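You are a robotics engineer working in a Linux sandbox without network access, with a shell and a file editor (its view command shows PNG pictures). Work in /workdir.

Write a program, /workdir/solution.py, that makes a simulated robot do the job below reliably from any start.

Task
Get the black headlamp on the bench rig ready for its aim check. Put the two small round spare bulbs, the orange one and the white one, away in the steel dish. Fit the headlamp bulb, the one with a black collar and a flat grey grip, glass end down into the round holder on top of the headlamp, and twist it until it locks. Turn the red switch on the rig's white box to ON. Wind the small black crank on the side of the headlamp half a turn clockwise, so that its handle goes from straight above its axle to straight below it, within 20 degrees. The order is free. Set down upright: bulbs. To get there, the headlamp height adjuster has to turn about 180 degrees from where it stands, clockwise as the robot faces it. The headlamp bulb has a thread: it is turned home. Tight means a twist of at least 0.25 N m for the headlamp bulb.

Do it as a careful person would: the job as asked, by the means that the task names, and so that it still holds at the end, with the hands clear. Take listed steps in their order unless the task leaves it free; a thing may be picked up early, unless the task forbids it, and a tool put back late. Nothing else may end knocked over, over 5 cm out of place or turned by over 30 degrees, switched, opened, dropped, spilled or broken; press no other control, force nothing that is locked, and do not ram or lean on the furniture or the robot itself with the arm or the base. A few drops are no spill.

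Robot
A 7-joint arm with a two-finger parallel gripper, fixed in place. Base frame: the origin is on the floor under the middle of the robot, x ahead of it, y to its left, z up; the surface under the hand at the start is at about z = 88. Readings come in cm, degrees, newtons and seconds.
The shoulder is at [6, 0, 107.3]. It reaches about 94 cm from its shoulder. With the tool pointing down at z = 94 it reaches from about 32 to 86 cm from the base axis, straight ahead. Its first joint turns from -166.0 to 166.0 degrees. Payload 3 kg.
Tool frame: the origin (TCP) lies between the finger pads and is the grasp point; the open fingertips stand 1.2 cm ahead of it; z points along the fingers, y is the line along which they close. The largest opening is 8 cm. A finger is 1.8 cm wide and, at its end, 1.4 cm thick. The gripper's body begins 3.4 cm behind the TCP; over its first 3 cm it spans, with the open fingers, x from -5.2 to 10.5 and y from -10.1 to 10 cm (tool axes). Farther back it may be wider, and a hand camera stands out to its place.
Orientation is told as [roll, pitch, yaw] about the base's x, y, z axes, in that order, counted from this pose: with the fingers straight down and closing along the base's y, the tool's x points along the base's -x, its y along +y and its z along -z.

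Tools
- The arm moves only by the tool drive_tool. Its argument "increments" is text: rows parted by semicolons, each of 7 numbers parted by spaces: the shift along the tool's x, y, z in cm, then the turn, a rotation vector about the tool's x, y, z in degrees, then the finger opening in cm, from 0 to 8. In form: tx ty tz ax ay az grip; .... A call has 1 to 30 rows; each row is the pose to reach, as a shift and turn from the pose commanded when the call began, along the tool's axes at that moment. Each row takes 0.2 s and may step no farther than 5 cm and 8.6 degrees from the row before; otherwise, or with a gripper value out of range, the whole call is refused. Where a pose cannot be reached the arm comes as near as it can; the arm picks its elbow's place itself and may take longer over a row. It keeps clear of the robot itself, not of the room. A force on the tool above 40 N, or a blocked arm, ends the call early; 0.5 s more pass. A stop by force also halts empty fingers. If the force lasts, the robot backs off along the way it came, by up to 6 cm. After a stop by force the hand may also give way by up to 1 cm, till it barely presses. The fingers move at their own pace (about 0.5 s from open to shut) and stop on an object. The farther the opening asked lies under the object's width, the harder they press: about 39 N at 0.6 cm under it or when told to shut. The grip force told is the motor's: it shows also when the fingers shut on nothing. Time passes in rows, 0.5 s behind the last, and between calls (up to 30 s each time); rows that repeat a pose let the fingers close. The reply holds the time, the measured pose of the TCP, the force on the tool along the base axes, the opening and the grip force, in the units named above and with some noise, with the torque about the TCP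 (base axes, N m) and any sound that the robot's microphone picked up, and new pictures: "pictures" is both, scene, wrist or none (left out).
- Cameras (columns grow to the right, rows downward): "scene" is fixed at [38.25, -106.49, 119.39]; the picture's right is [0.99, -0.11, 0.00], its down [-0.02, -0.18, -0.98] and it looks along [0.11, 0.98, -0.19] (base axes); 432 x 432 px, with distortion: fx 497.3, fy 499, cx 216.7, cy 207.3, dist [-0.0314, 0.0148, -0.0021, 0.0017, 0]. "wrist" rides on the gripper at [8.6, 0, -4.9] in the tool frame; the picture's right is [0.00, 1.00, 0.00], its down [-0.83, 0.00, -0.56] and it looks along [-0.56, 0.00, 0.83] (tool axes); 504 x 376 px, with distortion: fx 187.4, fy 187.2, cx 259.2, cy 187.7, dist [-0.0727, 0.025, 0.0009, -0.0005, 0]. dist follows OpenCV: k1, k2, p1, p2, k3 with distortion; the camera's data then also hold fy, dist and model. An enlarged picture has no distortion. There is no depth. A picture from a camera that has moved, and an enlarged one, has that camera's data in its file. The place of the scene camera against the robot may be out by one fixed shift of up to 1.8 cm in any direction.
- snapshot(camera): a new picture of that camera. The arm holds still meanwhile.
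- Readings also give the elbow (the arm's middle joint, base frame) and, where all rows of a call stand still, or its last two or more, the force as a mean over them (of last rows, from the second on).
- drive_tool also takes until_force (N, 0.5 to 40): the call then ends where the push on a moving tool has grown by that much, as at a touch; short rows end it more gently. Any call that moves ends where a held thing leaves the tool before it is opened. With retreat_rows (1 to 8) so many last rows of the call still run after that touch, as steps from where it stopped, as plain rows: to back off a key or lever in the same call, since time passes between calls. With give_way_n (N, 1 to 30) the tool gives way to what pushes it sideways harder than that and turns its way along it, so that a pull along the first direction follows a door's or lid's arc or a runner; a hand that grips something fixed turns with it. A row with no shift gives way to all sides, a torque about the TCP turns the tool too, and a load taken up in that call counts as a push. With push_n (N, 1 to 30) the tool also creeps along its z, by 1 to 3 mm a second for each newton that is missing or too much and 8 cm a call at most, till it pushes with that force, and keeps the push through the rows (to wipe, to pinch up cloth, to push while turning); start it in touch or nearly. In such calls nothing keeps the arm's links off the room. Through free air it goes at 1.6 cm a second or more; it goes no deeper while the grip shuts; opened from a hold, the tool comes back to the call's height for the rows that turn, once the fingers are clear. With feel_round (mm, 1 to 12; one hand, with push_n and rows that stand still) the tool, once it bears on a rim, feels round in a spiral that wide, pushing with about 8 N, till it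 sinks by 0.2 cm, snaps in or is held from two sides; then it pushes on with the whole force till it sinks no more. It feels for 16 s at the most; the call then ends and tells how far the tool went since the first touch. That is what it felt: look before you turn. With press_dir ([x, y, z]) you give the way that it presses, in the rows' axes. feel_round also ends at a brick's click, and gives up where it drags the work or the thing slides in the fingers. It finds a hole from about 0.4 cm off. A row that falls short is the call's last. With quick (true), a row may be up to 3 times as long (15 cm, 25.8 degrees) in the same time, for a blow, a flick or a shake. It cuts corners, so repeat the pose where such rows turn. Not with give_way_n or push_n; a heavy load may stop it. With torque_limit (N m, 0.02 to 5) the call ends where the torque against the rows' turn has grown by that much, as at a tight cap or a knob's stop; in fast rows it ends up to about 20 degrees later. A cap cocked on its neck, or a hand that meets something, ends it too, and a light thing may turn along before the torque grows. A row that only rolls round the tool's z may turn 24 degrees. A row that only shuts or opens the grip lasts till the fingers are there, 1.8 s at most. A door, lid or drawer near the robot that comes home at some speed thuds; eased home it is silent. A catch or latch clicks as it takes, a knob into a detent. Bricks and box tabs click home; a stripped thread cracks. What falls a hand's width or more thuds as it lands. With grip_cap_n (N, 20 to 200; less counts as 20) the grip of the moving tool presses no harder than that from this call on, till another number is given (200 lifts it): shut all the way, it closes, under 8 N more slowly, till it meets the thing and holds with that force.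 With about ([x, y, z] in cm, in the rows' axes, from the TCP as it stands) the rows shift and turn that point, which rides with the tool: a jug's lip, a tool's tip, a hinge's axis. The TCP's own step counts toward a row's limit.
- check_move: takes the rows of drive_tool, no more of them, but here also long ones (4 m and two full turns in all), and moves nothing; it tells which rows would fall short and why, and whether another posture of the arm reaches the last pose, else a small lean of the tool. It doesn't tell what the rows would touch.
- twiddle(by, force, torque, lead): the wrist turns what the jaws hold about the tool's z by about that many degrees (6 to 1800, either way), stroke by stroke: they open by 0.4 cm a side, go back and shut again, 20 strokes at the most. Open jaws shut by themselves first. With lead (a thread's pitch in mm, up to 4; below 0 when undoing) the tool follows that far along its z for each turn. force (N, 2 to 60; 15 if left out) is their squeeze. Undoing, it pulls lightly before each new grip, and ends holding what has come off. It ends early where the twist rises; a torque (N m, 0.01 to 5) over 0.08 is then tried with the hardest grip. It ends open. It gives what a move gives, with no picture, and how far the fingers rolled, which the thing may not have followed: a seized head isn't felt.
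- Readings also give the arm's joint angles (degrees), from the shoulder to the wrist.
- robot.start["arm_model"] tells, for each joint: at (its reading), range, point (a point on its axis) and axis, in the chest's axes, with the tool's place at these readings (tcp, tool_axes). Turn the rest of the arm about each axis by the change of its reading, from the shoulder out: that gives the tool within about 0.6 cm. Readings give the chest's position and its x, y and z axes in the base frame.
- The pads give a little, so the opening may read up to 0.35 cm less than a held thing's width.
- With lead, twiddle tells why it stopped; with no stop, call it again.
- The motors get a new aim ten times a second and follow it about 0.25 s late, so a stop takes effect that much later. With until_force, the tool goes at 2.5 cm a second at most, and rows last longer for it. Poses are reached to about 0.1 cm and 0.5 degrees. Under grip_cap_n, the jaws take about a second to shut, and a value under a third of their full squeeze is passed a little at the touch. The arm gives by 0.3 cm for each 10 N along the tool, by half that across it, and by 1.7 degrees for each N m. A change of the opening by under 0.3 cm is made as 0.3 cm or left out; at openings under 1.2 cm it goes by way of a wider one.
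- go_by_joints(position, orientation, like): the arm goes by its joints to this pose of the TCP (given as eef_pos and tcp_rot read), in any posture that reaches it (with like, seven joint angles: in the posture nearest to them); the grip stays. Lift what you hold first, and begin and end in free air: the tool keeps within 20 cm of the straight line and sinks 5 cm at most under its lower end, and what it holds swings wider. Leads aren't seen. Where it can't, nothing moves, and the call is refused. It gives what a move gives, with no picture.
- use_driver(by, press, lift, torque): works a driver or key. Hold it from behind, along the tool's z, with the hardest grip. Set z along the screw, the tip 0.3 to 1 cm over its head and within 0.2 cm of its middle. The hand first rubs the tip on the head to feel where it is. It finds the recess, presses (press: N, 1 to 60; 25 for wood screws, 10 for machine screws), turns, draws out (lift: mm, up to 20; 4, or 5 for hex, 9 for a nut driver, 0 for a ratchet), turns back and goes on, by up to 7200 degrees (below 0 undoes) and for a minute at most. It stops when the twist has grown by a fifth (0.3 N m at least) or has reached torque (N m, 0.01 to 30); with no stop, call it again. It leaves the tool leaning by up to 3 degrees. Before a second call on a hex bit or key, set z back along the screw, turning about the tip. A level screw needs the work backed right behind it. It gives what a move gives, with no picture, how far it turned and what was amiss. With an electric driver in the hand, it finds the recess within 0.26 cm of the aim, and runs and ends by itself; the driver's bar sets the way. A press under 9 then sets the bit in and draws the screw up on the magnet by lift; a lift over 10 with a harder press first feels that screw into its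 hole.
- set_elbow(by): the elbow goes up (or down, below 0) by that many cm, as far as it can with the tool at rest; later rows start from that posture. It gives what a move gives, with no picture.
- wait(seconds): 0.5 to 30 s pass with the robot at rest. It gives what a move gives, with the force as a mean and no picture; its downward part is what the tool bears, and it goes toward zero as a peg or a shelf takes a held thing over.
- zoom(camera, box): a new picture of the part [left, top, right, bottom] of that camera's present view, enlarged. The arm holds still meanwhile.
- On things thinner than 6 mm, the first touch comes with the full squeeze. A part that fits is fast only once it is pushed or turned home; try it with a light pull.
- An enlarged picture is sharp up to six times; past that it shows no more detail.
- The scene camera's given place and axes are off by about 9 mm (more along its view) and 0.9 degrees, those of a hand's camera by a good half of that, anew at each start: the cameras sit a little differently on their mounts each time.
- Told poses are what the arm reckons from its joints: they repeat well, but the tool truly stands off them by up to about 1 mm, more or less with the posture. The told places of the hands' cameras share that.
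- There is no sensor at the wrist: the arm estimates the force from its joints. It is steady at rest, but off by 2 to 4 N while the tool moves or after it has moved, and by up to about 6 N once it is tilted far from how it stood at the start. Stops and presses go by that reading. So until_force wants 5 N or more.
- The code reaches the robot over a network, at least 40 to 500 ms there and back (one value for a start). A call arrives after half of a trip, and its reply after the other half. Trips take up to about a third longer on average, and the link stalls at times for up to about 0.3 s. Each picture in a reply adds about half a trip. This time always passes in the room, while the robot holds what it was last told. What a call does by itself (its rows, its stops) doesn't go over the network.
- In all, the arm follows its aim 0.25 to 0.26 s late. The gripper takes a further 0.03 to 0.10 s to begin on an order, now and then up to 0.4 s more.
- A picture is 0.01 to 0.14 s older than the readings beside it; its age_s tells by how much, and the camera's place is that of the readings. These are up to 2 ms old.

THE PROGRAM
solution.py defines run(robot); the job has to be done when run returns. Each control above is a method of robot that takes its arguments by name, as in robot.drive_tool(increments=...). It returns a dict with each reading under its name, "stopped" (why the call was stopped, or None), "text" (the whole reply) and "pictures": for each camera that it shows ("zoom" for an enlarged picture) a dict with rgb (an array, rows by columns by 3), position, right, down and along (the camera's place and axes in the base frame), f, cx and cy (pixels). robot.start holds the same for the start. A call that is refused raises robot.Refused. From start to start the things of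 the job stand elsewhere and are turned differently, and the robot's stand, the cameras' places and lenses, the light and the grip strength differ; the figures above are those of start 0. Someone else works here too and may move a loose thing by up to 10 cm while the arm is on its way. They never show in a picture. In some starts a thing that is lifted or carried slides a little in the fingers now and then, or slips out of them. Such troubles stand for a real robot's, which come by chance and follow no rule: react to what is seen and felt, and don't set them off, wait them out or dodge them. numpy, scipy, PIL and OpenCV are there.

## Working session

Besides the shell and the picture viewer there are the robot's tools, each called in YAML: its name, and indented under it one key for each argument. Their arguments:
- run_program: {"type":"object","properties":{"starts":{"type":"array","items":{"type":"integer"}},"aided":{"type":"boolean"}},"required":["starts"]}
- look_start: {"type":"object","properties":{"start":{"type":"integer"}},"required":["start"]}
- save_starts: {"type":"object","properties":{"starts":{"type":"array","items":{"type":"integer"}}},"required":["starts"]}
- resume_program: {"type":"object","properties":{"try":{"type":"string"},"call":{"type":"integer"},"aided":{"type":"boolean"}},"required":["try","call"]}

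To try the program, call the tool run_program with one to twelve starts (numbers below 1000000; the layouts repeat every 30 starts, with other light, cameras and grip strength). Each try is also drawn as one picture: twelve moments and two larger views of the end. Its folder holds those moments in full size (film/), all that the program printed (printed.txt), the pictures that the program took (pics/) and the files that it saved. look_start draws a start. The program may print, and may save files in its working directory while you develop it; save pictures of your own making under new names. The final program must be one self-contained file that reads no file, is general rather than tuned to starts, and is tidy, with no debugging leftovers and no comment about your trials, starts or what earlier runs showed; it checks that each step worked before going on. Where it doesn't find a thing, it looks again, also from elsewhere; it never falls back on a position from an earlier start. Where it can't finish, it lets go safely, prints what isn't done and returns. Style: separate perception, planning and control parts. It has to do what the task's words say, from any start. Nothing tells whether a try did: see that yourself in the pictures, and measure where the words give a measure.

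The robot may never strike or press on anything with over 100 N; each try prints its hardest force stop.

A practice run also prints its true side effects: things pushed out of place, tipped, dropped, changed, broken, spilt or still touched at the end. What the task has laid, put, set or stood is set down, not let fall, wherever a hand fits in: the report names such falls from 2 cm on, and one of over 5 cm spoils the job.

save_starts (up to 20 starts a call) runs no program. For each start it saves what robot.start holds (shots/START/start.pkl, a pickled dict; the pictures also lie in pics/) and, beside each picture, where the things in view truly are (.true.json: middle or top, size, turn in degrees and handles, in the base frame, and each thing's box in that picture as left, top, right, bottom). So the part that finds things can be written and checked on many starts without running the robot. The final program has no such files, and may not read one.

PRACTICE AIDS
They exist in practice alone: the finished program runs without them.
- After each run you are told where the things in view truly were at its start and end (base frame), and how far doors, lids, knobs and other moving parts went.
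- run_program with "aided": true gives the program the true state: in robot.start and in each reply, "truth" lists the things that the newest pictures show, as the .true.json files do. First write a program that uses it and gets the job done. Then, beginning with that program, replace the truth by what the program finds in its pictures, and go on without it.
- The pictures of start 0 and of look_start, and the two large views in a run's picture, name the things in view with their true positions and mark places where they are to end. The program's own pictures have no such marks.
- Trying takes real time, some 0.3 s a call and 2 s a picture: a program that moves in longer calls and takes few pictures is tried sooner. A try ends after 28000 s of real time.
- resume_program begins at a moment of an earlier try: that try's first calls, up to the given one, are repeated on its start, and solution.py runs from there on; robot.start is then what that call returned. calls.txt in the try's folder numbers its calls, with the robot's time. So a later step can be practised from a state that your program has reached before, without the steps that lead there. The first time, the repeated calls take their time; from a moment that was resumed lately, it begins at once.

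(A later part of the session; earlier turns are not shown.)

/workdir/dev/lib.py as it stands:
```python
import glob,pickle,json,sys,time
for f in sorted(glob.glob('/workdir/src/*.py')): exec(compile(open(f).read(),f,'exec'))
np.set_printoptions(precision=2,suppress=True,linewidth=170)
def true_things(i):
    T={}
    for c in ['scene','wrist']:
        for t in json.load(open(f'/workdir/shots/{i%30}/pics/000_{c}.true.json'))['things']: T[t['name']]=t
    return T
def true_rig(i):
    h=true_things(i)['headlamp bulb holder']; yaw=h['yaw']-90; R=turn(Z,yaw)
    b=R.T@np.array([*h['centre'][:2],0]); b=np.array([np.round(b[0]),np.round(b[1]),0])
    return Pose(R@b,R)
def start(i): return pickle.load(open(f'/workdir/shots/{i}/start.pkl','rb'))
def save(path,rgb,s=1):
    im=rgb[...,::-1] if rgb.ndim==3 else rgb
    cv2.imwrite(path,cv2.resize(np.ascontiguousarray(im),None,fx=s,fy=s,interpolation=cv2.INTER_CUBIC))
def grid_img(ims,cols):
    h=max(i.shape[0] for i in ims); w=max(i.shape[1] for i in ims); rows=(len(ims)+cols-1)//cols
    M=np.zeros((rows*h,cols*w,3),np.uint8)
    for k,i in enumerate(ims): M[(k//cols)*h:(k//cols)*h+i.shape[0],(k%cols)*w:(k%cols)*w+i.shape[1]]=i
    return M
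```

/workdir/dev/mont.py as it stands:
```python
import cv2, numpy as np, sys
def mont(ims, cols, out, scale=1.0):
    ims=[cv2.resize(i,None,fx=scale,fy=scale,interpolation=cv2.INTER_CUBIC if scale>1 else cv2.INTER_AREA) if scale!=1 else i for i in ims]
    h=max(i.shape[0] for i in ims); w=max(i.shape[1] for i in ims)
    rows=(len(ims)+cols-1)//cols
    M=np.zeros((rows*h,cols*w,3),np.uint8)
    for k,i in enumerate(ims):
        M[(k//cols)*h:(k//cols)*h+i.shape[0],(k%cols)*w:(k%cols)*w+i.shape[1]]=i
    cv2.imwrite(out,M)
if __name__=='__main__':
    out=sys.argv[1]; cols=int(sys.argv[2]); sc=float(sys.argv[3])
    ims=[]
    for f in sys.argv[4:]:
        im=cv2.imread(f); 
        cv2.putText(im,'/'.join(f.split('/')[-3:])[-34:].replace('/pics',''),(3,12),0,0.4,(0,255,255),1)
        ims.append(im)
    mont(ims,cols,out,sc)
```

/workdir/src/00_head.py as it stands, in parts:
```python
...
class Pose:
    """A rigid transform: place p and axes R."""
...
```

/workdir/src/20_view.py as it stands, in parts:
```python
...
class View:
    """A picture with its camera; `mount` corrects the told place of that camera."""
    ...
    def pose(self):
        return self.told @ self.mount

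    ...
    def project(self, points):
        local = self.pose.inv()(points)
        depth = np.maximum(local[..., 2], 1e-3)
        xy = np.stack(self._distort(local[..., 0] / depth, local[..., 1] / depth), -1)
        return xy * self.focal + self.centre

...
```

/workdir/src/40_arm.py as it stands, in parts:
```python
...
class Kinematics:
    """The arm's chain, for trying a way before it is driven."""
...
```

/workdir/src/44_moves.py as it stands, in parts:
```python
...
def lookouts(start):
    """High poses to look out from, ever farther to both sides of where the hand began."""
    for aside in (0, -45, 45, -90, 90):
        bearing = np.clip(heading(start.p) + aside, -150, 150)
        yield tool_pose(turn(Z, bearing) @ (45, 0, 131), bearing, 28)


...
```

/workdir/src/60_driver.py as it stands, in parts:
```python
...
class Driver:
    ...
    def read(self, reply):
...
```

run_program:
  starts: [0,1,5,7,9,12,15,17,21,25,26,28]
  aided: true

```text
start 0: the program ran to its end; ended at 72 s after 45 calls; force stops 0; side effects: none; picture: runs/008_start0/film.png
truly, at the start (base frame, cm): indicator bulb middle [35.2, 2.7, 89.2], turned 111.0 degrees; steel parts dish middle [48.9, -34.2, 90.1], turned -159.0 degrees; brake light bulb middle [64.3, -1.9, 89.2], turned 85.0 degrees; headlamp bulb holder middle [82.0, -15.0, 106.4], turned 90.0 degrees; headlamp rig switch middle [66.7, -49.0, 96.0], turned to 0.0 degrees (shut 0.0, open 90.0); headlamp height adjuster middle [65.6, -16.0, 101.3], turned to -0.0 degrees (shut 0.0, open 360.0); headlamp bulb middle [50.0, -20.0, 91.1], turned -90.0 degrees; headlamp reflector middle [79.3, -24.4, 99.0], turned to -0.0 degrees (shut 0.0, open 360.0); alternator load dial middle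 [61.7, 9.5, 97.0], turned to 0.0 degrees (shut 0.0, open 120.0)
truly, at the end (base frame, cm): indicator bulb middle [35.2, 2.7, 89.2], turned 111.0 degrees; steel parts dish middle [48.9, -34.2, 90.1], turned -159.0 degrees; brake light bulb middle [64.3, -1.9, 89.2], turned 85.0 degrees; headlamp bulb holder middle [82.0, -15.0, 106.4], turned 90.0 degrees; headlamp rig switch middle [66.7, -49.0, 96.0], turned to 0.0 degrees (shut 0.0, open 90.0); headlamp height adjuster middle [65.6, -16.0, 101.3], turned to -0.0 degrees (shut 0.0, open 360.0); alternator load dial middle [61.7, 9.5, 97.0], turned to 0.0 degrees (shut 0.0, open 120.0); alternator rig switch middle [61.7, 19.0, 97.0], turned to 0.0 degrees (shut 0.0, open 90.0); headlamp bulb middle [50.0, -20.0, 91.1], turned -90.0 degrees; headlamp reflector middle [79.3, -24.4, 99.0], turned to -0.0 degrees (shut 0.0, open 360.0)
truly, parts that move: headlamp rig switch turns from 0 (shut) to 90 (open) degrees: 0 at the start, 0 to 0 on the way, 0 at the end; headlamp height adjuster turns from 0 (shut) to 360 (open) degrees: -0 at the start, -0 to -0 on the way, -0 at the end; headlamp reflector turns from 0 (shut) to 360 (open) degrees: -0 at the start, -0 to -0 on the way, -0 at the end; alternator load dial turns from 0 (shut) to 120 (open) degrees: 0 at the start, 0 to 0 on the way, 0 at the end; belt tension knob turns from 0 (shut) to 90 (open) degrees: -0 at the start, -0 to -0 on the way, -0 at the end; alternator rig switch turns from 0 (shut) to 90 (open) degrees: 0 at the start, 0 to 0 on the way, 0 at the end; battery load tester load 10 s button slides from 0 (shut) to 6 (open) mm: -0 at the start, -0 to -0 on the way, -0 at the end; rig alternator pulley turns from 0 (shut) to 360 (open) degrees: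 0 at the start, 0 to 0 on the way, 0 at the end

start 1: the program ran to its end; ended at 76 s after 43 calls; force stops 0; side effects: none; picture: runs/008_start1/film.png
truly, at the start (base frame, cm): indicator bulb middle [40.9, 39.0, 89.2], turned -50.0 degrees; steel parts dish middle [45.1, 22.5, 90.1], turned 0.0 degrees; brake light bulb middle [32.8, 59.4, 89.2], turned 20.0 degrees; headlamp bulb holder middle [50.9, 58.0, 106.4], turned 135.0 degrees; headlamp rig switch middle [64.1, 23.1, 96.0], turned to 0.0 degrees (shut 0.0, open 90.0); headlamp height adjuster middle [40.0, 45.7, 101.3], turned to -0.0 degrees (shut 0.0, open 360.0)
truly, at the end (base frame, cm): indicator bulb middle [40.9, 39.0, 89.2], turned -50.0 degrees; steel parts dish middle [45.1, 22.5, 90.1], turned 0.0 degrees; brake light bulb middle [32.8, 59.4, 89.2], turned 20.0 degrees; headlamp bulb holder middle [50.9, 58.0, 106.4], turned 135.0 degrees; headlamp rig switch middle [64.1, 23.1, 96.0], turned to 0.0 degrees (shut 0.0, open 90.0); headlamp height adjuster middle [40.0, 45.7, 101.3], turned to -0.0 degrees (shut 0.0, open 360.0); alternator load dial middle [19.2, 60.9, 97.0], turned to 0.0 degrees (shut 0.0, open 120.0); belt tension knob middle [12.5, 67.7, 106.0], turned to -0.0 degrees (shut 0.0, open 90.0); headlamp bulb middle [31.8, 31.8, 91.1], turned -45.0 degrees; alternator rig switch middle [12.5, 67.7, 97.0], turned to 0.0 degrees (shut 0.0, open 90.0); headlamp reflector middle [55.6, 49.4, 99.0], turned to -0.0 degrees (shut 0.0, open 360.0); rig alternator pulley middle [6.4, 85.6, 99.5], turned to 0.0 degrees (shut 0.0, open 360.0); bulb drawer middle [4.4, 63.8, 68.7], slid to 0.0 (shut 0.0, open 40.0)
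truly, parts that move: headlamp rig switch turns from 0 (shut) to 90 (open) degrees: 0 at the start, 0 to 0 on the way, 0 at the end; headlamp height adjuster turns from 0 (shut) to 360 (open) degrees: -0 at the start, -0 to -0 on the way, -0 at the end; headlamp reflector turns from 0 (shut) to 360 (open) degrees: -0 at the start, -0 to -0 on the way, -0 at the end; battery load tester load 10 s button slides from 0 (shut) to 6 (open) mm: -0 at the start, -0 to -0 on the way, -0 at the end; pulley drawer slides from 0 (shut) to 400 (open) mm: 0 at the start, 0 to 0 on the way, 0 at the end; alternator load dial turns from 0 (shut) to 120 (open) degrees: 0 at the start, 0 to 0 on the way, 0 at the end; belt tension knob turns from 0 (shut) to 90 (open) degrees: -0 at the start, -0 to -0 on the way, -0 at the end; alternator rig switch turns from 0 (shut) to 90 (open) degrees: 0 at the start, 0 to 0 on the way, 0 at the end

start 5: the program crashed; ended at 36 s after 20 calls; force stops 0; side effects: none; picture: runs/008_start5/film.png
truly, at the start (base frame, cm): indicator bulb middle [31.8, 69.3, 89.2], turned -168.0 degrees; steel parts dish middle [32.7, 17.7, 90.1], turned 88.0 degrees; brake light bulb middle [53.6, 66.5, 89.2], turned 101.0 degrees; headlamp bulb holder middle [72.0, 50.0, 106.4], turned 90.0 degrees; headlamp rig switch middle [56.7, 16.0, 96.0], turned to 0.0 degrees (shut 0.0, open 90.0); headlamp height adjuster middle [55.6, 49.0, 101.3], turned to -0.0 degrees (shut 0.0, open 360.0); battery load tester load 10 s button middle [57.2, -13.0, 98.0], slid to -0.0 (shut 0.0, open 0.6)
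truly, at the end (base frame, cm): indicator bulb middle [31.8, 69.3, 89.2], turned -168.0 degrees; steel parts dish middle [32.7, 17.7, 90.1], turned 88.0 degrees; brake light bulb middle [53.6, 66.5, 89.2], turned 101.0 degrees; headlamp bulb holder middle [72.0, 50.0, 106.4], turned 90.0 degrees; headlamp rig switch middle [56.7, 16.0, 96.0], turned to 0.0 degrees (shut 0.0, open 90.0); headlamp height adjuster middle [55.6, 49.0, 101.3], turned to -0.0 degrees (shut 0.0, open 360.0); headlamp bulb middle [40.0, 45.0, 91.1], turned -90.0 degrees; alternator load dial middle [51.7, 74.5, 97.0], turned to 0.0 degrees (shut 0.0, open 120.0); belt tension knob middle [51.7, 84.0, 106.0], turned to -0.0 degrees (shut 0.0, open 90.0); headlamp reflector middle [69.3, 40.6, 99.0], turned to -0.0 degrees (shut 0.0, open 360.0); alternator rig switch middle [51.7, 84.0, 97.0], turned to 0.0 degrees (shut 0.0, open 90.0); idler pulley middle [30.6, 54.3, 67.1], turned -91.0 degrees; pulley drawer middle [43.2, 35.0, 68.7], slid to 0.0 (shut 0.0, open 40.0)
truly, parts that move: headlamp rig switch turns from 0 (shut) to 90 (open) degrees: 0 at the start, 0 to 0 on the way, 0 at the end; headlamp height adjuster turns from 0 (shut) to 360 (open) degrees: -0 at the start, -0 to -0 on the way, -0 at the end; battery load tester load 10 s button slides from 0 (shut) to 6 (open) mm: -0 at the start, -0 to -0 on the way, -0 at the end; headlamp reflector turns from 0 (shut) to 360 (open) degrees: -0 at the start, -0 to -0 on the way, -0 at the end; pulley drawer slides from 0 (shut) to 400 (open) mm: 0 at the start, 0 to 0 on the way, 0 at the end; alternator load dial turns from 0 (shut) to 120 (open) degrees: 0 at the start, 0 to 0 on the way, 0 at the end; belt tension knob turns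 from 0 (shut) to 90 (open) degrees: -0 at the start, -0 to -0 on the way, -0 at the end; alternator rig switch turns from 0 (shut) to 90 (open) degrees: 0 at the start, 0 to 0 on the way, 0 at the end
Traceback (most recent call last):
  File "solution.py", line 923, in run
    try: go(robot)
         ~~^^^^^^^
  File "solution.py", line 933, in go
    station(*s); tag('view'); v=d.look()
    ~~~~~~~^^^^
  File "solution.py", line 930, in station
    m=pl.choose(stations(rig,rig@tool_pose(p,az,lean))); pi.begin(m); show(d,'st %.1f'%m.cost,rig)
                                                         ~~~~~~~~^^^
  File "solution.py", line 885, in begin
    self.travel(manoeuvre.stage)
                ^^^^^^^^^^^^^^^
AttributeError: 'NoneType' object has no attribute 'stage'

start 7: the program ran to its end; ended at 73 s after 43 calls; force stops 0; side effects: none; picture: runs/008_start7/film.png
truly, at the start (base frame, cm): indicator bulb middle [27.4, 31.0, 89.2], turned 95.0 degrees; steel parts dish middle [64.6, 5.0, 90.1], turned -106.0 degrees; brake light bulb middle [49.9, 60.4, 89.2], turned -135.0 degrees; headlamp bulb holder middle [68.6, 54.4, 106.4], turned 135.0 degrees; headlamp rig switch middle [81.8, 19.6, 96.0], turned to 0.0 degrees (shut 0.0, open 90.0); headlamp height adjuster middle [57.7, 42.1, 101.3], turned to -0.0 degrees (shut 0.0, open 360.0); headlamp bulb middle [49.5, 28.3, 91.1], turned -45.0 degrees; alternator load dial middle [36.9, 57.4, 97.0], turned to 0.0 degrees (shut 0.0, open 120.0); belt tension knob middle [30.2, 64.1, 106.0], turned to -0.0 degrees (shut 0.0, open 90.0)
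truly, at the end (base frame, cm): indicator bulb middle [27.4, 31.0, 89.2], turned 95.0 degrees; steel parts dish middle [64.6, 5.0, 90.1], turned -106.0 degrees; brake light bulb middle [49.9, 60.4, 89.2], turned -135.0 degrees; headlamp bulb holder middle [68.6, 54.4, 106.4], turned 135.0 degrees; headlamp rig switch middle [81.8, 19.6, 96.0], turned to 0.0 degrees (shut 0.0, open 90.0); headlamp height adjuster middle [57.7, 42.1, 101.3], turned to -0.0 degrees (shut 0.0, open 360.0); alternator load dial middle [36.9, 57.4, 97.0], turned to 0.0 degrees (shut 0.0, open 120.0); belt tension knob middle [30.2, 64.1, 106.0], turned to -0.0 degrees (shut 0.0, open 90.0); headlamp bulb middle [49.5, 28.3, 91.1], turned -45.0 degrees; alternator rig switch middle [30.2, 64.1, 97.0], turned to 0.0 degrees (shut 0.0, open 90.0); headlamp reflector middle [73.3, 45.9, 99.0], turned to -0.0 degrees (shut 0.0, open 360.0); rig alternator pulley middle [24.0, 82.0, 99.5], turned to 0.0 degrees (shut 0.0, open 360.0); bulb drawer middle [22.0, 60.2, 68.7], slid to 0.0 (shut 0.0, open 40.0)
truly, parts that move: headlamp rig switch turns from 0 (shut) to 90 (open) degrees: 0 at the start, 0 to 0 on the way, 0 at the end; headlamp height adjuster turns from 0 (shut) to 360 (open) degrees: -0 at the start, -0 to -0 on the way, -0 at the end; alternator load dial turns from 0 (shut) to 120 (open) degrees: 0 at the start, 0 to 0 on the way, 0 at the end; belt tension knob turns from 0 (shut) to 90 (open) degrees: -0 at the start, -0 to -0 on the way, -0 at the end; alternator rig switch turns from 0 (shut) to 90 (open) degrees: 0 at the start, 0 to 0 on the way, 0 at the end; headlamp reflector turns from 0 (shut) to 360 (open) degrees: -0 at the start, -0 to -0 on the way, -0 at the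 end; battery load tester load 10 s button slides from 0 (shut) to 6 (open) mm: -0 at the start, -0 to -0 on the way, -0 at the end; pulley drawer slides from 0 (shut) to 400 (open) mm: 0 at the start, 0 to 0 on the way, 0 at the end

start 9: the program crashed; ended at 14 s after 7 calls; force stops 0; side effects: none; picture: runs/008_start9/film.png
truly, at the start (base frame, cm): indicator bulb middle [16.3, 40.9, 89.2], turned 5.0 degrees; steel parts dish middle [63.0, 17.9, 90.1], turned -66.0 degrees; brake light bulb middle [29.2, 50.1, 89.2], turned -169.0 degrees; headlamp bulb holder middle [65.1, 50.9, 106.4], turned 135.0 degrees; headlamp rig switch middle [78.3, 16.0, 96.0], turned to 0.0 degrees (shut 0.0, open 90.0); headlamp height adjuster middle [54.2, 38.6, 101.3], turned to -0.0 degrees (shut 0.0, open 360.0); belt tension knob middle [26.7, 60.6, 106.0], turned to -0.0 degrees (shut 0.0, open 90.0); alternator rig switch middle [26.7, 60.6, 97.0], turned to 0.0 degrees (shut 0.0, open 90.0); alternator load dial middle [33.4, 53.9, 97.0], turned to 0.0 degrees (shut 0.0, open 120.0)
truly, at the end (base frame, cm): indicator bulb middle [16.3, 40.9, 89.2], turned 5.0 degrees; steel parts dish middle [63.0, 17.9, 90.1], turned -66.0 degrees; brake light bulb middle [29.2, 50.1, 89.2], turned -169.0 degrees; headlamp bulb holder middle [65.1, 50.9, 106.4], turned 135.0 degrees; headlamp rig switch middle [78.3, 16.0, 96.0], turned to 0.0 degrees (shut 0.0, open 90.0); headlamp height adjuster middle [54.2, 38.6, 101.3], turned to -0.0 degrees (shut 0.0, open 360.0)
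truly, parts that move: headlamp rig switch turns from 0 (shut) to 90 (open) degrees: 0 at the start, 0 to 0 on the way, 0 at the end; headlamp height adjuster turns from 0 (shut) to 360 (open) degrees: -0 at the start, -0 to -0 on the way, -0 at the end; belt tension knob turns from 0 (shut) to 90 (open) degrees: -0 at the start, -0 to -0 on the way, -0 at the end; alternator rig switch turns from 0 (shut) to 90 (open) degrees: 0 at the start, 0 to 0 on the way, 0 at the end; alternator load dial turns from 0 (shut) to 120 (open) degrees: 0 at the start, 0 to 0 on the way, 0 at the end
Traceback (most recent call last):
  File "solution.py", line 923, in run
    try: go(robot)
         ~~^^^^^^^
  File "solution.py", line 933, in go
    station(*s); tag('view'); v=d.look()
    ~~~~~~~^^^^
  File "solution.py", line 930, in station
    m=pl.choose(stations(rig,rig@tool_pose(p,az,lean))); pi.begin(m); show(d,'st %.1f'%m.cost,rig)
                                                         ~~~~~~~~^^^
  File "solution.py", line 885, in begin
    self.travel(manoeuvre.stage)
    ~~~~~~~~~~~^^^^^^^^^^^^^^^^^
  File "solution.py", line 869, in travel
    raise Failed(f"the arm did not get there ({driver.stopped})")
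<run_path>.Failed: the arm did not get there (None)

start 12: the program ran to its end; ended at 80 s after 43 calls; force stops 0; side effects: none; picture: runs/008_start12/film.png
truly, at the start (base frame, cm): indicator bulb middle [11.8, -50.7, 89.2], turned -6.0 degrees; steel parts dish middle [3.6, -66.1, 90.1], turned -153.0 degrees; brake light bulb middle [43.8, -14.3, 89.2], turned -30.0 degrees; headlamp bulb holder middle [47.4, -68.6, 106.4], turned 45.0 degrees; headlamp rig switch middle [12.5, -81.8, 96.0], turned to 0.0 degrees (shut 0.0, open 90.0); headlamp height adjuster middle [35.1, -57.7, 101.3], turned to -0.0 degrees (shut 0.0, open 360.0)
truly, at the end (base frame, cm): indicator bulb middle [11.8, -50.7, 89.2], turned -6.0 degrees; steel parts dish middle [3.6, -66.1, 90.1], turned -153.0 degrees; brake light bulb middle [43.8, -14.3, 89.2], turned -30.0 degrees; headlamp bulb holder middle [47.4, -68.6, 106.4], turned 45.0 degrees; headlamp rig switch middle [12.5, -81.8, 96.0], turned to 0.0 degrees (shut 0.0, open 90.0); headlamp height adjuster middle [35.1, -57.7, 101.3], turned to -0.0 degrees (shut 0.0, open 360.0); alternator rig switch middle [57.1, -30.2, 97.0], turned to 0.0 degrees (shut 0.0, open 90.0); belt tension knob middle [57.1, -30.2, 106.0], turned to -0.0 degrees (shut 0.0, open 90.0); alternator load dial middle [50.3, -36.9, 97.0], turned to 0.0 degrees (shut 0.0, open 120.0); bulb drawer middle [53.2, -22.0, 68.7], slid to 0.0 (shut 0.0, open 40.0); rig alternator pulley middle [75.0, -24.0, 99.5], turned to 0.0 degrees (shut 0.0, open 360.0); alternator side of the belt middle [78.5, -19.8, 102.6], turned to -0.0 degrees (shut 0.0, open 13.0); belt guard middle [79.7, -13.6, 102.3], turned to 0.0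 degrees (shut 0.0, open 100.0); belt jockey roller middle [83.3, -16.8, 100.6], slid to -0.0 (shut 0.0, open 2.5); motor side of the belt middle [86.3, -12.0, 104.5], turned to -0.0 degrees (shut 0.0, open 13.0); headlamp bulb middle [21.2, -49.5, 91.1], turned -135.0 degrees
truly, parts that move: headlamp rig switch turns from 0 (shut) to 90 (open) degrees: 0 at the start, 0 to 0 on the way, 0 at the end; headlamp height adjuster turns from 0 (shut) to 360 (open) degrees: -0 at the start, -0 to -0 on the way, -0 at the end; belt tension knob turns from 0 (shut) to 90 (open) degrees: -0 at the start, -0 to -0 on the way, -0 at the end; alternator load dial turns from 0 (shut) to 120 (open) degrees: 0 at the start, 0 to 0 on the way, 0 at the end; headlamp reflector turns from 0 (shut) to 360 (open) degrees: -0 at the start, -0 to -0 on the way, -0 at the end; battery load tester load 10 s button slides from 0 (shut) to 6 (open) mm: -0 at the start, -0 to -0 on the way, -0 at the end; pulley drawer slides from 0 (shut) to 400 (open) mm: 0 at the start, 0 to 0 on the way, 0 at the end; alternator rig switch turns from 0 (shut) to 90 (open) degrees: 0 at the start, 0 to 0 on the way, 0 at the end

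start 15: the program crashed; ended at 15 s after 7 calls; force stops 0; side effects: none; picture: runs/008_start15/film.png
truly, at the start (base frame, cm): indicator bulb middle [27.4, 45.2, 89.2], turned 101.0 degrees; steel parts dish middle [46.3, 49.1, 90.1], turned 93.0 degrees; brake light bulb middle [15.2, 32.3, 89.2], turned -162.0 degrees; headlamp bulb holder middle [15.0, 77.0, 106.4], turned -180.0 degrees; headlamp rig switch middle [49.0, 61.7, 96.0], turned to 0.0 degrees (shut 0.0, open 90.0); headlamp height adjuster middle [16.0, 60.6, 101.3], turned to -0.0 degrees (shut 0.0, open 360.0); belt tension knob middle [-19.0, 56.7, 106.0], turned to -0.0 degrees (shut 0.0, open 90.0); alternator load dial middle [-9.5, 56.7, 97.0], turned to 0.0 degrees (shut 0.0, open 120.0); alternator rig switch middle [-19.0, 56.7, 97.0], turned to 0.0 degrees (shut 0.0, open 90.0); headlamp bulb middle [20.0, 45.0, 91.1], turned 0.0 degrees
truly, at the end (base frame, cm): indicator bulb middle [27.4, 45.2, 89.2], turned 101.0 degrees; steel parts dish middle [46.3, 49.1, 90.1], turned 93.0 degrees; brake light bulb middle [15.2, 32.3, 89.2], turned -162.0 degrees; headlamp bulb holder middle [15.0, 77.0, 106.4], turned -180.0 degrees; headlamp rig switch middle [49.0, 61.7, 96.0], turned to 0.0 degrees (shut 0.0, open 90.0); headlamp height adjuster middle [16.0, 60.6, 101.3], turned to -0.0 degrees (shut 0.0, open 360.0)
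truly, parts that move: headlamp rig switch turns from 0 (shut) to 90 (open) degrees: 0 at the start, 0 to 0 on the way, 0 at the end; headlamp height adjuster turns from 0 (shut) to 360 (open) degrees: -0 at the start, -0 to -0 on the way, -0 at the end; belt tension knob turns from 0 (shut) to 90 (open) degrees: -0 at the start, -0 to -0 on the way, -0 at the end; alternator load dial turns from 0 (shut) to 120 (open) degrees: 0 at the start, 0 to 0 on the way, 0 at the end; alternator rig switch turns from 0 (shut) to 90 (open) degrees: 0 at the start, 0 to 0 on the way, 0 at the end
Traceback (most recent call last):
  File "solution.py", line 923, in run
    try: go(robot)
         ~~^^^^^^^
  File "solution.py", line 933, in go
    station(*s); tag('view'); v=d.look()
    ~~~~~~~^^^^
  File "solution.py", line 930, in station
    m=pl.choose(stations(rig,rig@tool_pose(p,az,lean))); pi.begin(m); show(d,'st %.1f'%m.cost,rig)
                                                         ~~~~~~~~^^^
  File "solution.py", line 885, in begin
    self.travel(manoeuvre.stage)
    ~~~~~~~~~~~^^^^^^^^^^^^^^^^^
  File "solution.py", line 869, in travel
    raise Failed(f"the arm did not get there ({driver.stopped})")
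<run_path>.Failed: the arm did not get there (None)

start 17: the program ran to its end; ended at 74 s after 46 calls; force stops 0; side effects: none; picture: runs/008_start17/film.png
truly, at the start (base frame, cm): indicator bulb middle [49.1, 20.9, 89.2], turned -66.0 degrees; steel parts dish middle [61.2, -21.3, 90.1], turned 163.0 degrees; brake light bulb middle [70.5, 18.9, 89.2], turned -48.0 degrees; headlamp bulb holder middle [87.0, 5.0, 106.4], turned 90.0 degrees; headlamp rig switch middle [71.7, -29.0, 96.0], turned to 0.0 degrees (shut 0.0, open 90.0); headlamp height adjuster middle [70.6, 4.0, 101.3], turned to -0.0 degrees (shut 0.0, open 360.0); headlamp bulb middle [55.0, 0.0, 91.1], turned -90.0 degrees
truly, at the end (base frame, cm): indicator bulb middle [49.1, 20.9, 89.2], turned -66.0 degrees; steel parts dish middle [61.2, -21.3, 90.1], turned 163.0 degrees; brake light bulb middle [70.5, 18.9, 89.2], turned -48.0 degrees; headlamp rig switch middle [71.7, -29.0, 96.0], turned to 0.0 degrees (shut 0.0, open 90.0); headlamp height adjuster middle [70.6, 4.0, 101.3], turned to -0.0 degrees (shut 0.0, open 360.0); alternator load dial middle [66.7, 29.5, 97.0], turned to 0.0 degrees (shut 0.0, open 120.0); alternator rig switch middle [66.7, 39.0, 97.0], turned to 0.0 degrees (shut 0.0, open 90.0); headlamp bulb middle [55.0, 0.0, 91.1], turned -90.0 degrees; pulley drawer middle [58.2, -10.0, 68.7], slid to 0.0 (shut 0.0, open 40.0); large ball bearing middle [45.7, -1.7, 66.8], turned -91.0 degrees
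truly, parts that move: headlamp rig switch turns from 0 (shut) to 90 (open) degrees: 0 at the start, 0 to 0 on the way, 0 at the end; headlamp height adjuster turns from 0 (shut) to 360 (open) degrees: -0 at the start, -0 to -0 on the way, -0 at the end; belt tension knob turns from 0 (shut) to 90 (open) degrees: -0 at the start, -0 to -0 on the way, -0 at the end; alternator load dial turns from 0 (shut) to 120 (open) degrees: 0 at the start, 0 to 0 on the way, 0 at the end; headlamp reflector turns from 0 (shut) to 360 (open) degrees: -0 at the start, -0 to -0 on the way, -0 at the end; battery load tester load 10 s button slides from 0 (shut) to 6 (open) mm: -0 at the start, -0 to -0 on the way, -0 at the end; pulley drawer slides from 0 (shut) to 400 (open) mm: 0 at the start, 0 to 0 on the way, 0 at the end; alternator rig switch turns from 0 (shut) to 90 (open) degrees: 0 at the start, 0 to 0 on the way, 0 at the end

start 21: the program crashed; ended at 14 s after 7 calls; force stops 0; side effects: none; picture: runs/008_start21/film.png
truly, at the start (base frame, cm): indicator bulb middle [42.3, 47.1, 89.2], turned -172.0 degrees; steel parts dish middle [42.8, 13.9, 90.1], turned -162.0 degrees; brake light bulb middle [27.7, 46.7, 89.2], turned 31.0 degrees; headlamp bulb holder middle [58.0, 58.0, 106.4], turned 135.0 degrees; headlamp rig switch middle [71.2, 23.1, 96.0], turned to 0.0 degrees (shut 0.0, open 90.0); headlamp height adjuster middle [47.1, 45.7, 101.3], turned to -0.0 degrees (shut 0.0, open 360.0); belt tension knob middle [19.6, 67.7, 106.0], turned to -0.0 degrees (shut 0.0, open 90.0); alternator load dial middle [26.3, 60.9, 97.0], turned to 0.0 degrees (shut 0.0, open 120.0); alternator rig switch middle [19.6, 67.7, 97.0],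 turned to 0.0 degrees (shut 0.0, open 90.0)
truly, at the end (base frame, cm): indicator bulb middle [42.3, 47.1, 89.2], turned -172.0 degrees; steel parts dish middle [42.8, 13.9, 90.1], turned -162.0 degrees; brake light bulb middle [27.7, 46.7, 89.2], turned 31.0 degrees; headlamp bulb holder middle [58.0, 58.0, 106.4], turned 135.0 degrees; headlamp rig switch middle [71.2, 23.1, 96.0], turned to 0.0 degrees (shut 0.0, open 90.0); headlamp height adjuster middle [47.1, 45.7, 101.3], turned to -0.0 degrees (shut 0.0, open 360.0); headlamp bulb middle [38.9, 31.8, 91.1], turned -45.0 degrees
truly, parts that move: headlamp rig switch turns from 0 (shut) to 90 (open) degrees: 0 at the start, 0 to 0 on the way, 0 at the end; headlamp height adjuster turns from 0 (shut) to 360 (open) degrees: -0 at the start, -0 to -0 on the way, -0 at the end; belt tension knob turns from 0 (shut) to 90 (open) degrees: -0 at the start, -0 to -0 on the way, -0 at the end; alternator load dial turns from 0 (shut) to 120 (open) degrees: 0 at the start, 0 to 0 on the way, 0 at the end; alternator rig switch turns from 0 (shut) to 90 (open) degrees: 0 at the start, 0 to 0 on the way, 0 at the end
Traceback (most recent call last):
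  File "solution.py", line 923, in run
    try: go(robot)
         ~~^^^^^^^
  File "solution.py", line 933, in go
    station(*s); tag('view'); v=d.look()
    ~~~~~~~^^^^
  File "solution.py", line 930, in station
    m=pl.choose(stations(rig,rig@tool_pose(p,az,lean))); pi.begin(m); show(d,'st %.1f'%m.cost,rig)
                                                         ~~~~~~~~^^^
  File "solution.py", line 885, in begin
    self.travel(manoeuvre.stage)
    ~~~~~~~~~~~^^^^^^^^^^^^^^^^^
  File "solution.py", line 869, in travel
    raise Failed(f"the arm did not get there ({driver.stopped})")
<run_path>.Failed: the arm did not get there (None)

start 25: the program crashed; ended at 18 s after 7 calls; force stops 0; side effects: none; picture: runs/008_start25/film.png
truly, at the start (base frame, cm): indicator bulb middle [21.6, 33.7, 89.2], turned 139.0 degrees; steel parts dish middle [67.5, 0.6, 90.1], turned -42.0 degrees; brake light bulb middle [50.0, 54.9, 89.2], turned -36.0 degrees; headlamp bulb holder middle [65.1, 50.9, 106.4], turned 135.0 degrees; headlamp rig switch middle [78.3, 16.0, 96.0], turned to 0.0 degrees (shut 0.0, open 90.0); headlamp height adjuster middle [54.2, 38.6, 101.3], turned to -0.0 degrees (shut 0.0, open 360.0); belt tension knob middle [26.7, 60.6, 106.0], turned to -0.0 degrees (shut 0.0, open 90.0); alternator load dial middle [33.4, 53.9, 97.0], turned to 0.0 degrees (shut 0.0, open 120.0); alternator rig switch middle [26.7, 60.6, 97.0], turned to 0.0 degrees (shut 0.0, open 90.0); rig alternator pulley middle [20.5, 78.5, 99.5], turned to 0.0 degrees (shut 0.0, open 360.0); alternator side of the belt middle [16.3, 82.0, 102.6], turned to -0.0 degrees (shut 0.0, open 13.0)
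truly, at the end (base frame, cm): indicator bulb middle [21.6, 33.7, 89.2], turned 139.0 degrees; steel parts dish middle [67.5, 0.6, 90.1], turned -42.0 degrees; brake light bulb middle [50.0, 54.9, 89.2], turned -36.0 degrees; headlamp bulb holder middle [65.1, 50.9, 106.4], turned 135.0 degrees; headlamp rig switch middle [78.3, 16.0, 96.0], turned to 0.0 degrees (shut 0.0, open 90.0); headlamp height adjuster middle [54.2, 38.6, 101.3], turned to -0.0 degrees (shut 0.0, open 360.0); headlamp bulb middle [46.0, 24.7, 91.1], turned -45.0 degrees
truly, parts that move: headlamp rig switch turns from 0 (shut) to 90 (open) degrees: 0 at the start, 0 to 0 on the way, 0 at the end; headlamp height adjuster turns from 0 (shut) to 360 (open) degrees: -0 at the start, -0 to -0 on the way, -0 at the end; belt tension knob turns from 0 (shut) to 90 (open) degrees: -0 at the start, -0 to -0 on the way, -0 at the end; alternator load dial turns from 0 (shut) to 120 (open) degrees: 0 at the start, 0 to 0 on the way, 0 at the end; alternator rig switch turns from 0 (shut) to 90 (open) degrees: 0 at the start, 0 to 0 on the way, 0 at the end; rig alternator pulley turns from 0 (shut) to 360 (open) degrees: 0 at the start, 0 to 0 on the way, 0 at the end; alternator side of the belt turns from 0 (shut) to 13 (open) degrees: -0 at the start, -0 to -0 on the way, -0 at the end
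Traceback (most recent call last):
  File "solution.py", line 923, in run
    try: go(robot)
         ~~^^^^^^^
  File "solution.py", line 933, in go
    station(*s); tag('view'); v=d.look()
    ~~~~~~~^^^^
  File "solution.py", line 930, in station
    m=pl.choose(stations(rig,rig@tool_pose(p,az,lean))); pi.begin(m); show(d,'st %.1f'%m.cost,rig)
                                                         ~~~~~~~~^^^
  File "solution.py", line 885, in begin
    self.travel(manoeuvre.stage)
    ~~~~~~~~~~~^^^^^^^^^^^^^^^^^
  File "solution.py", line 869, in travel
    raise Failed(f"the arm did not get there ({driver.stopped})")
<run_path>.Failed: the arm did not get there (None)

start 26: the program ran to its end; ended at 65 s after 43 calls; force stops 0; side effects: none; picture: runs/008_start26/film.png
truly, at the start (base frame, cm): indicator bulb middle [27.8, 37.4, 89.2], turned -12.0 degrees; steel parts dish middle [68.0, 7.5, 90.1], turned -63.0 degrees; brake light bulb middle [32.6, 29.1, 89.2], turned 175.0 degrees; headlamp bulb holder middle [65.1, 43.8, 106.4], turned 135.0 degrees; headlamp rig switch middle [78.3, 9.0, 96.0], turned to 0.0 degrees (shut 0.0, open 90.0); headlamp height adjuster middle [54.2, 31.5, 101.3], turned to -0.0 degrees (shut 0.0, open 360.0); headlamp bulb middle [46.0, 17.7, 91.1], turned -45.0 degrees; alternator load dial middle [33.4, 46.8, 97.0], turned to 0.0 degrees (shut 0.0, open 120.0); belt tension knob middle [26.7, 53.5, 106.0], turned to -0.0 degrees (shut 0.0, open 90.0)
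truly, at the end (base frame, cm): indicator bulb middle [27.8, 37.4, 89.2], turned -12.0 degrees; steel parts dish middle [68.0, 7.5, 90.1], turned -63.0 degrees; brake light bulb middle [32.6, 29.1, 89.2], turned 175.0 degrees; headlamp bulb holder middle [65.1, 43.8, 106.4], turned 135.0 degrees; headlamp rig switch middle [78.3, 9.0, 96.0], turned to 0.0 degrees (shut 0.0, open 90.0); headlamp height adjuster middle [54.2, 31.5, 101.3], turned to -0.0 degrees (shut 0.0, open 360.0); alternator load dial middle [33.4, 46.8, 97.0], turned to 0.0 degrees (shut 0.0, open 120.0); headlamp bulb middle [46.0, 17.7, 91.1], turned -45.0 degrees; alternator rig switch middle [26.7, 53.5, 97.0], turned to 0.0 degrees (shut 0.0, open 90.0); belt tension knob middle [26.7, 53.5, 106.0], turned to -0.0 degrees (shut 0.0, open 90.0); headlamp reflector middle [69.8, 35.3, 99.0], turned to -0.0 degrees (shut 0.0, open 360.0)
truly, parts that move: headlamp rig switch turns from 0 (shut) to 90 (open) degrees: 0 at the start, 0 to 0 on the way, 0 at the end; headlamp height adjuster turns from 0 (shut) to 360 (open) degrees: -0 at the start, -0 to -0 on the way, -0 at the end; alternator load dial turns from 0 (shut) to 120 (open) degrees: 0 at the start, 0 to 0 on the way, 0 at the end; belt tension knob turns from 0 (shut) to 90 (open) degrees: -0 at the start, -0 to -0 on the way, -0 at the end; alternator rig switch turns from 0 (shut) to 90 (open) degrees: 0 at the start, 0 to 0 on the way, 0 at the end; belt guard turns from 0 (shut) to 100 (open) degrees: 0 at the start, 0 to 0 on the way, 0 at the end; alternator side of the belt turns from 0 (shut) to 13 (open) degrees: -0 at the start, -0 to -0 on the way, -0 at the end; rig alternator pulley turns from 0 (shut) to 360 (open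) degrees: 0 at the start, 0 to 0 on the way, 0 at the end

start 28: the program ran to its end; ended at 92 s after 47 calls; force stops 0; side effects: none; picture: runs/008_start28/film.png
truly, at the start (base frame, cm): indicator bulb middle [30.2, 54.0, 89.2], turned 5.0 degrees; steel parts dish middle [50.5, 30.0, 90.1], turned -102.0 degrees; brake light bulb middle [12.0, 39.5, 89.2], turned 24.0 degrees; headlamp bulb holder middle [43.8, 72.1, 106.4], turned 135.0 degrees; headlamp rig switch middle [57.1, 37.3, 96.0], turned to 0.0 degrees (shut 0.0, open 90.0); headlamp height adjuster middle [32.9, 59.8, 101.3], turned to -0.0 degrees (shut 0.0, open 360.0)
truly, at the end (base frame, cm): indicator bulb middle [30.2, 54.0, 89.2], turned 5.0 degrees; steel parts dish middle [50.5, 30.0, 90.1], turned -102.0 degrees; brake light bulb middle [12.0, 39.5, 89.2], turned 24.0 degrees; headlamp bulb holder middle [43.8, 72.1, 106.4], turned 135.0 degrees; headlamp rig switch middle [57.1, 37.3, 96.0], turned to 0.0 degrees (shut 0.0, open 90.0); headlamp height adjuster middle [32.9, 59.8, 101.3], turned to -0.0 degrees (shut 0.0, open 360.0); headlamp bulb middle [24.7, 46.0, 91.1], turned -45.0 degrees; alternator load dial middle [12.2, 75.1, 97.0], turned to 0.0 degrees (shut 0.0, open 120.0); pulley drawer middle [34.1, 41.1, 68.7], slid to 0.0 (shut 0.0, open 40.0); alternator rig switch middle [5.5, 81.8, 97.0], turned to 0.0 degrees (shut 0.0, open 90.0); belt tension knob middle [5.5, 81.8, 106.0], turned to -0.0 degrees (shut 0.0, open 90.0)
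truly, parts that move: headlamp rig switch turns from 0 (shut) to 90 (open) degrees: 0 at the start, 0 to 0 on the way, 0 at the end; headlamp height adjuster turns from 0 (shut) to 360 (open) degrees: -0 at the start, -0 to -0 on the way, -0 at the end; headlamp reflector turns from 0 (shut) to 360 (open) degrees: -0 at the start, -0 to -0 on the way, -0 at the end; battery load tester load 10 s button slides from 0 (shut) to 6 (open) mm: -0 at the start, -0 to -0 on the way, -0 at the end; alternator load dial turns from 0 (shut) to 120 (open) degrees: 0 at the start, 0 to 0 on the way, 0 at the end; belt tension knob turns from 0 (shut) to 90 (open) degrees: -0 at the start, -0 to -0 on the way, -0 at the end; alternator rig switch turns from 0 (shut) to 90 (open) degrees: 0 at the start, 0 to 0 on the way, 0 at the end; rig alternator pulley turns from 0 (shut) to 360 (open) degrees: 0 at the start, 0 to 0 on the way, 0 at the end
```

```bash
cd /workdir; ls runs/008_start9 runs/008_start9/pics; cut -c1-330 runs/008_start9/calls.txt; python - <<'E'
exec(open('/workdir/dev/lib.py').read())
for i in [9,15,21,25]:
    L=pickle.load(open(f'runs/008_start{i}/log.pkl','rb')); s=start(i)
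    print(i,s['eef_pos'],s['joint angles'],[np.round(l['pic']['position']) for l in L[2:]], [ (P@Pose([8.6,0,-4.9])).p.round() for P in list(lookouts(Pose(s['eef_pos'])))[:3]])
E
```

```text
runs/008_start9:
calls.txt
film
film.png
log.pkl
out.txt
pics
printed.txt
solution.py

runs/008_start9/pics:
000_scene.json
000_scene.png
000_wrist.json
000_wrist.png
002_wrist.json
002_wrist.png
005_wrist.json
005_wrist.png
007_wrist.json
007_wrist.png
1 2.9 s drive_tool
2 3.0 s snapshot
3 5.5 s drive_tool
4 5.6 s snapshot
5 8.9 s drive_tool
6 9.0 s snapshot
7 13.7 s drive_tool
9 [9.98, 40.41, 123.75] [74.4, -27.5, 7.6, 121.6, 3.5, 85.7, 80.9] [array([  8.,  34., 131.]), array([ 30.,  18., 131.]), array([ -3.,  24., 131.])] [array([  8.,  34., 131.]), array([ 30.,  18., 131.]), array([-18.,  30., 131.])]
15 [4.1, 43.27, 132.88] [68.4, -20.0, 18.4, 100.3, 6.3, 98.6, 86.6] [array([  3.,  35., 131.]), array([ 27.,  22., 131.]), array([ -4.,  23., 131.])] [array([  3.,  35., 131.]), array([ 27.,  22., 131.]), array([-22.,  27., 131.])]
21 [17.45, 45.55, 132.14] [73.3, -12.7, 2.2, 95.7, 0.5, 97.1, 75.4] [array([ 12.,  33., 131.]), array([ 32.,  14., 131.]), array([ -4.,  26., 131.])] [array([ 13.,  33., 131.]), array([ 32.,  14., 131.]), array([-14.,  32., 131.])]
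25 [23.01, 45.32, 124.8] [67.5, -13.4, 1.7, 107.4, 0.4, 86.0, 69.1] [array([ 16.,  31., 131.]), array([ 33.,  11., 131.]), array([ -4.,  28., 131.])] [array([ 16.,  31., 131.]), array([ 33.,  11., 131.]), array([-11.,  33., 131.])]
```

```bash
cd /workdir; ls runs/008_start15/film; python dev/mont.py dev/m1.png 4 1 $(ls runs/008_start15/film/*.png | awk 'NR%3==0') shots/15/pics/000_scene.png shots/27/pics/000_scene.png runs/008_start15/pics/00[57]_wrist.png; cat runs/008_start5/out.txt
```

```text
00_0s.png
01_0s.png
02_6s.png
03_6s.png
04_6s.png
05_6s.png
06_15s.png
07_15s.png
08_15s.png
09_15s.png
10_15s.png
11_15s.png
st 0.0 [-38.06  -8.   123.99] err [0.06 0.3 ] F [-0.8  1.2  0.6] T [-0.23 -0.17  0.  ] gap 8.0 [  9 -20  43 110   5  78  50] []
st 0.0 [-38.03 -27.98 111.97] err [0.05 0.37] F [-0.5  1.6  0.8] T [-0.38  0.   -0.07] gap 8.0 [ 23 -37  13 146   8  72 -25] []
st 0.0 [-36.02 -13.95 105.99] err [0.05 0.16] F [-1.  -1.3  0.5] T [-0.02 -0.21  0.03] gap 8.0 [ 35 -19  12 143  19  44 -50] []
st 0.0 [-35.96  -7.97 112.02] err [0.05 0.26] F [-1.6 -0.3  1.7] T [-0.07 -0.31 -0.1 ] gap 8.0 [ 25   2  24 108  16  86  45] []
st 0.0 [-36.07   2.07 108.01] err [0.1  0.25] F [-0.9 -0.5  1.2] T [-0.27 -0.24  0.1 ] gap 8.0 [ 34   5  31 115 -28  54  80] []
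```

View /workdir/dev/m1.png

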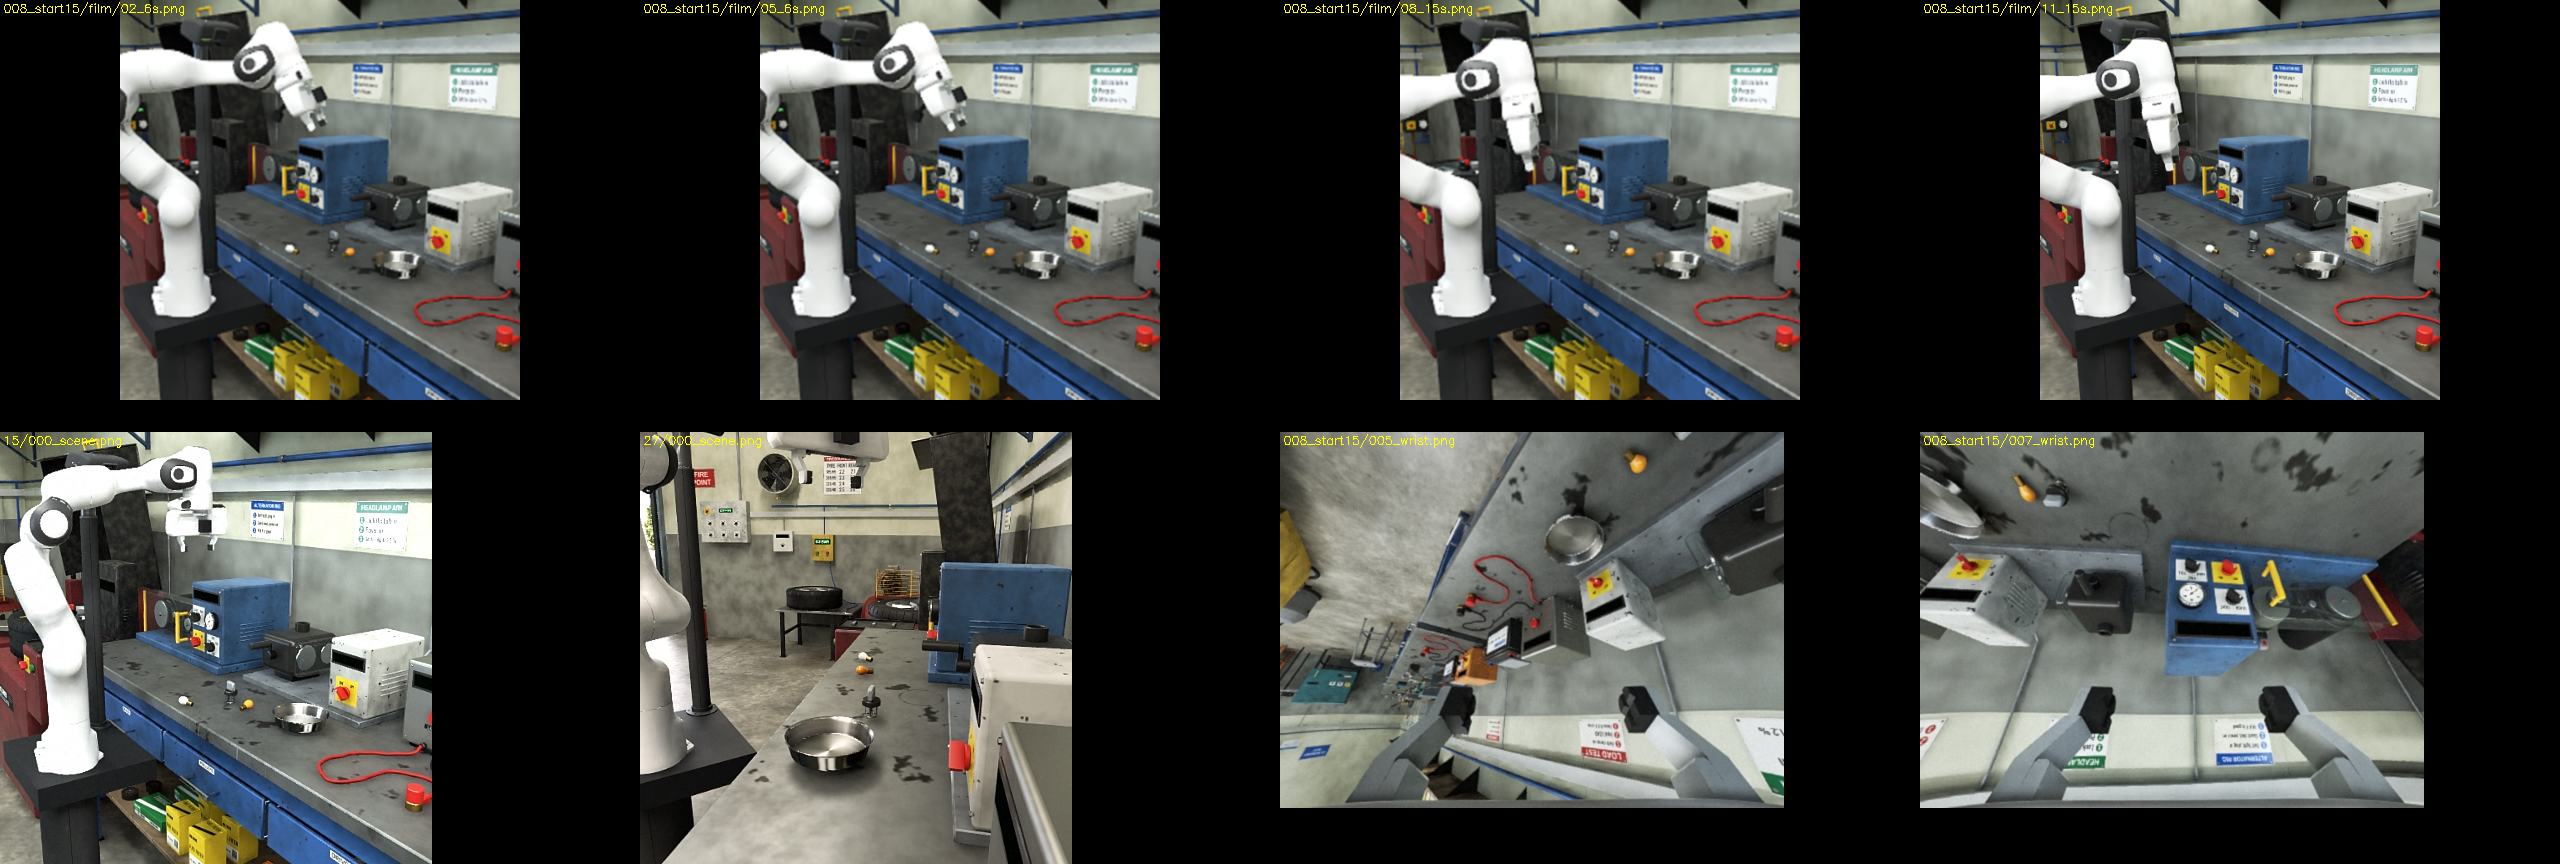

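```bash
cd /workdir; cat > dev/v3.py <<'E'
exec(open('/workdir/dev/lib.py').read())
mx,my,r=eval(sys.argv[1]); ims=[]
for i in [15,27,10,21,0,18,19,28]:
    s=start(i); v=View(s['pictures']['scene']); im=v.rgb.copy(); K=Kinematics(s)
    for z in range(70,160,10):
        C=np.array([[mx+r*np.cos(a),my+r*np.sin(a),z] for a in np.linspace(0,6.3,20)])
        cv2.polylines(im,[v.project(C).round().astype(np.int32)],False,(0,255,0),1)
    ims.append(im); print(i,K.shoulder,v.pose.p)
save('dev/m1.png',grid_img(ims,4),1.1)
E
python dev/v3.py "(-13,17,2.5)"
```

```text
15 [  5.99   0.   107.3 ] [152.75 -48.45 148.46]
27 [  6.     0.01 107.31] [104.43  -9.2  125.21]
10 [  5.99   0.   107.31] [ 95.72 -35.   130.95]
21 [  6.01   0.01 107.3 ] [ 89.26 -28.23 121.98]
0 [  6.02   0.01 107.31] [  38.25 -106.49  119.39]
18 [  5.99  -0.01 107.3 ] [111.15 -37.01 141.11]
19 [  6.    -0.02 107.3 ] [ 99.49 -27.15 145.07]
28 [  5.99  -0.01 107.3 ] [127.54 -30.55 144.4 ]
```

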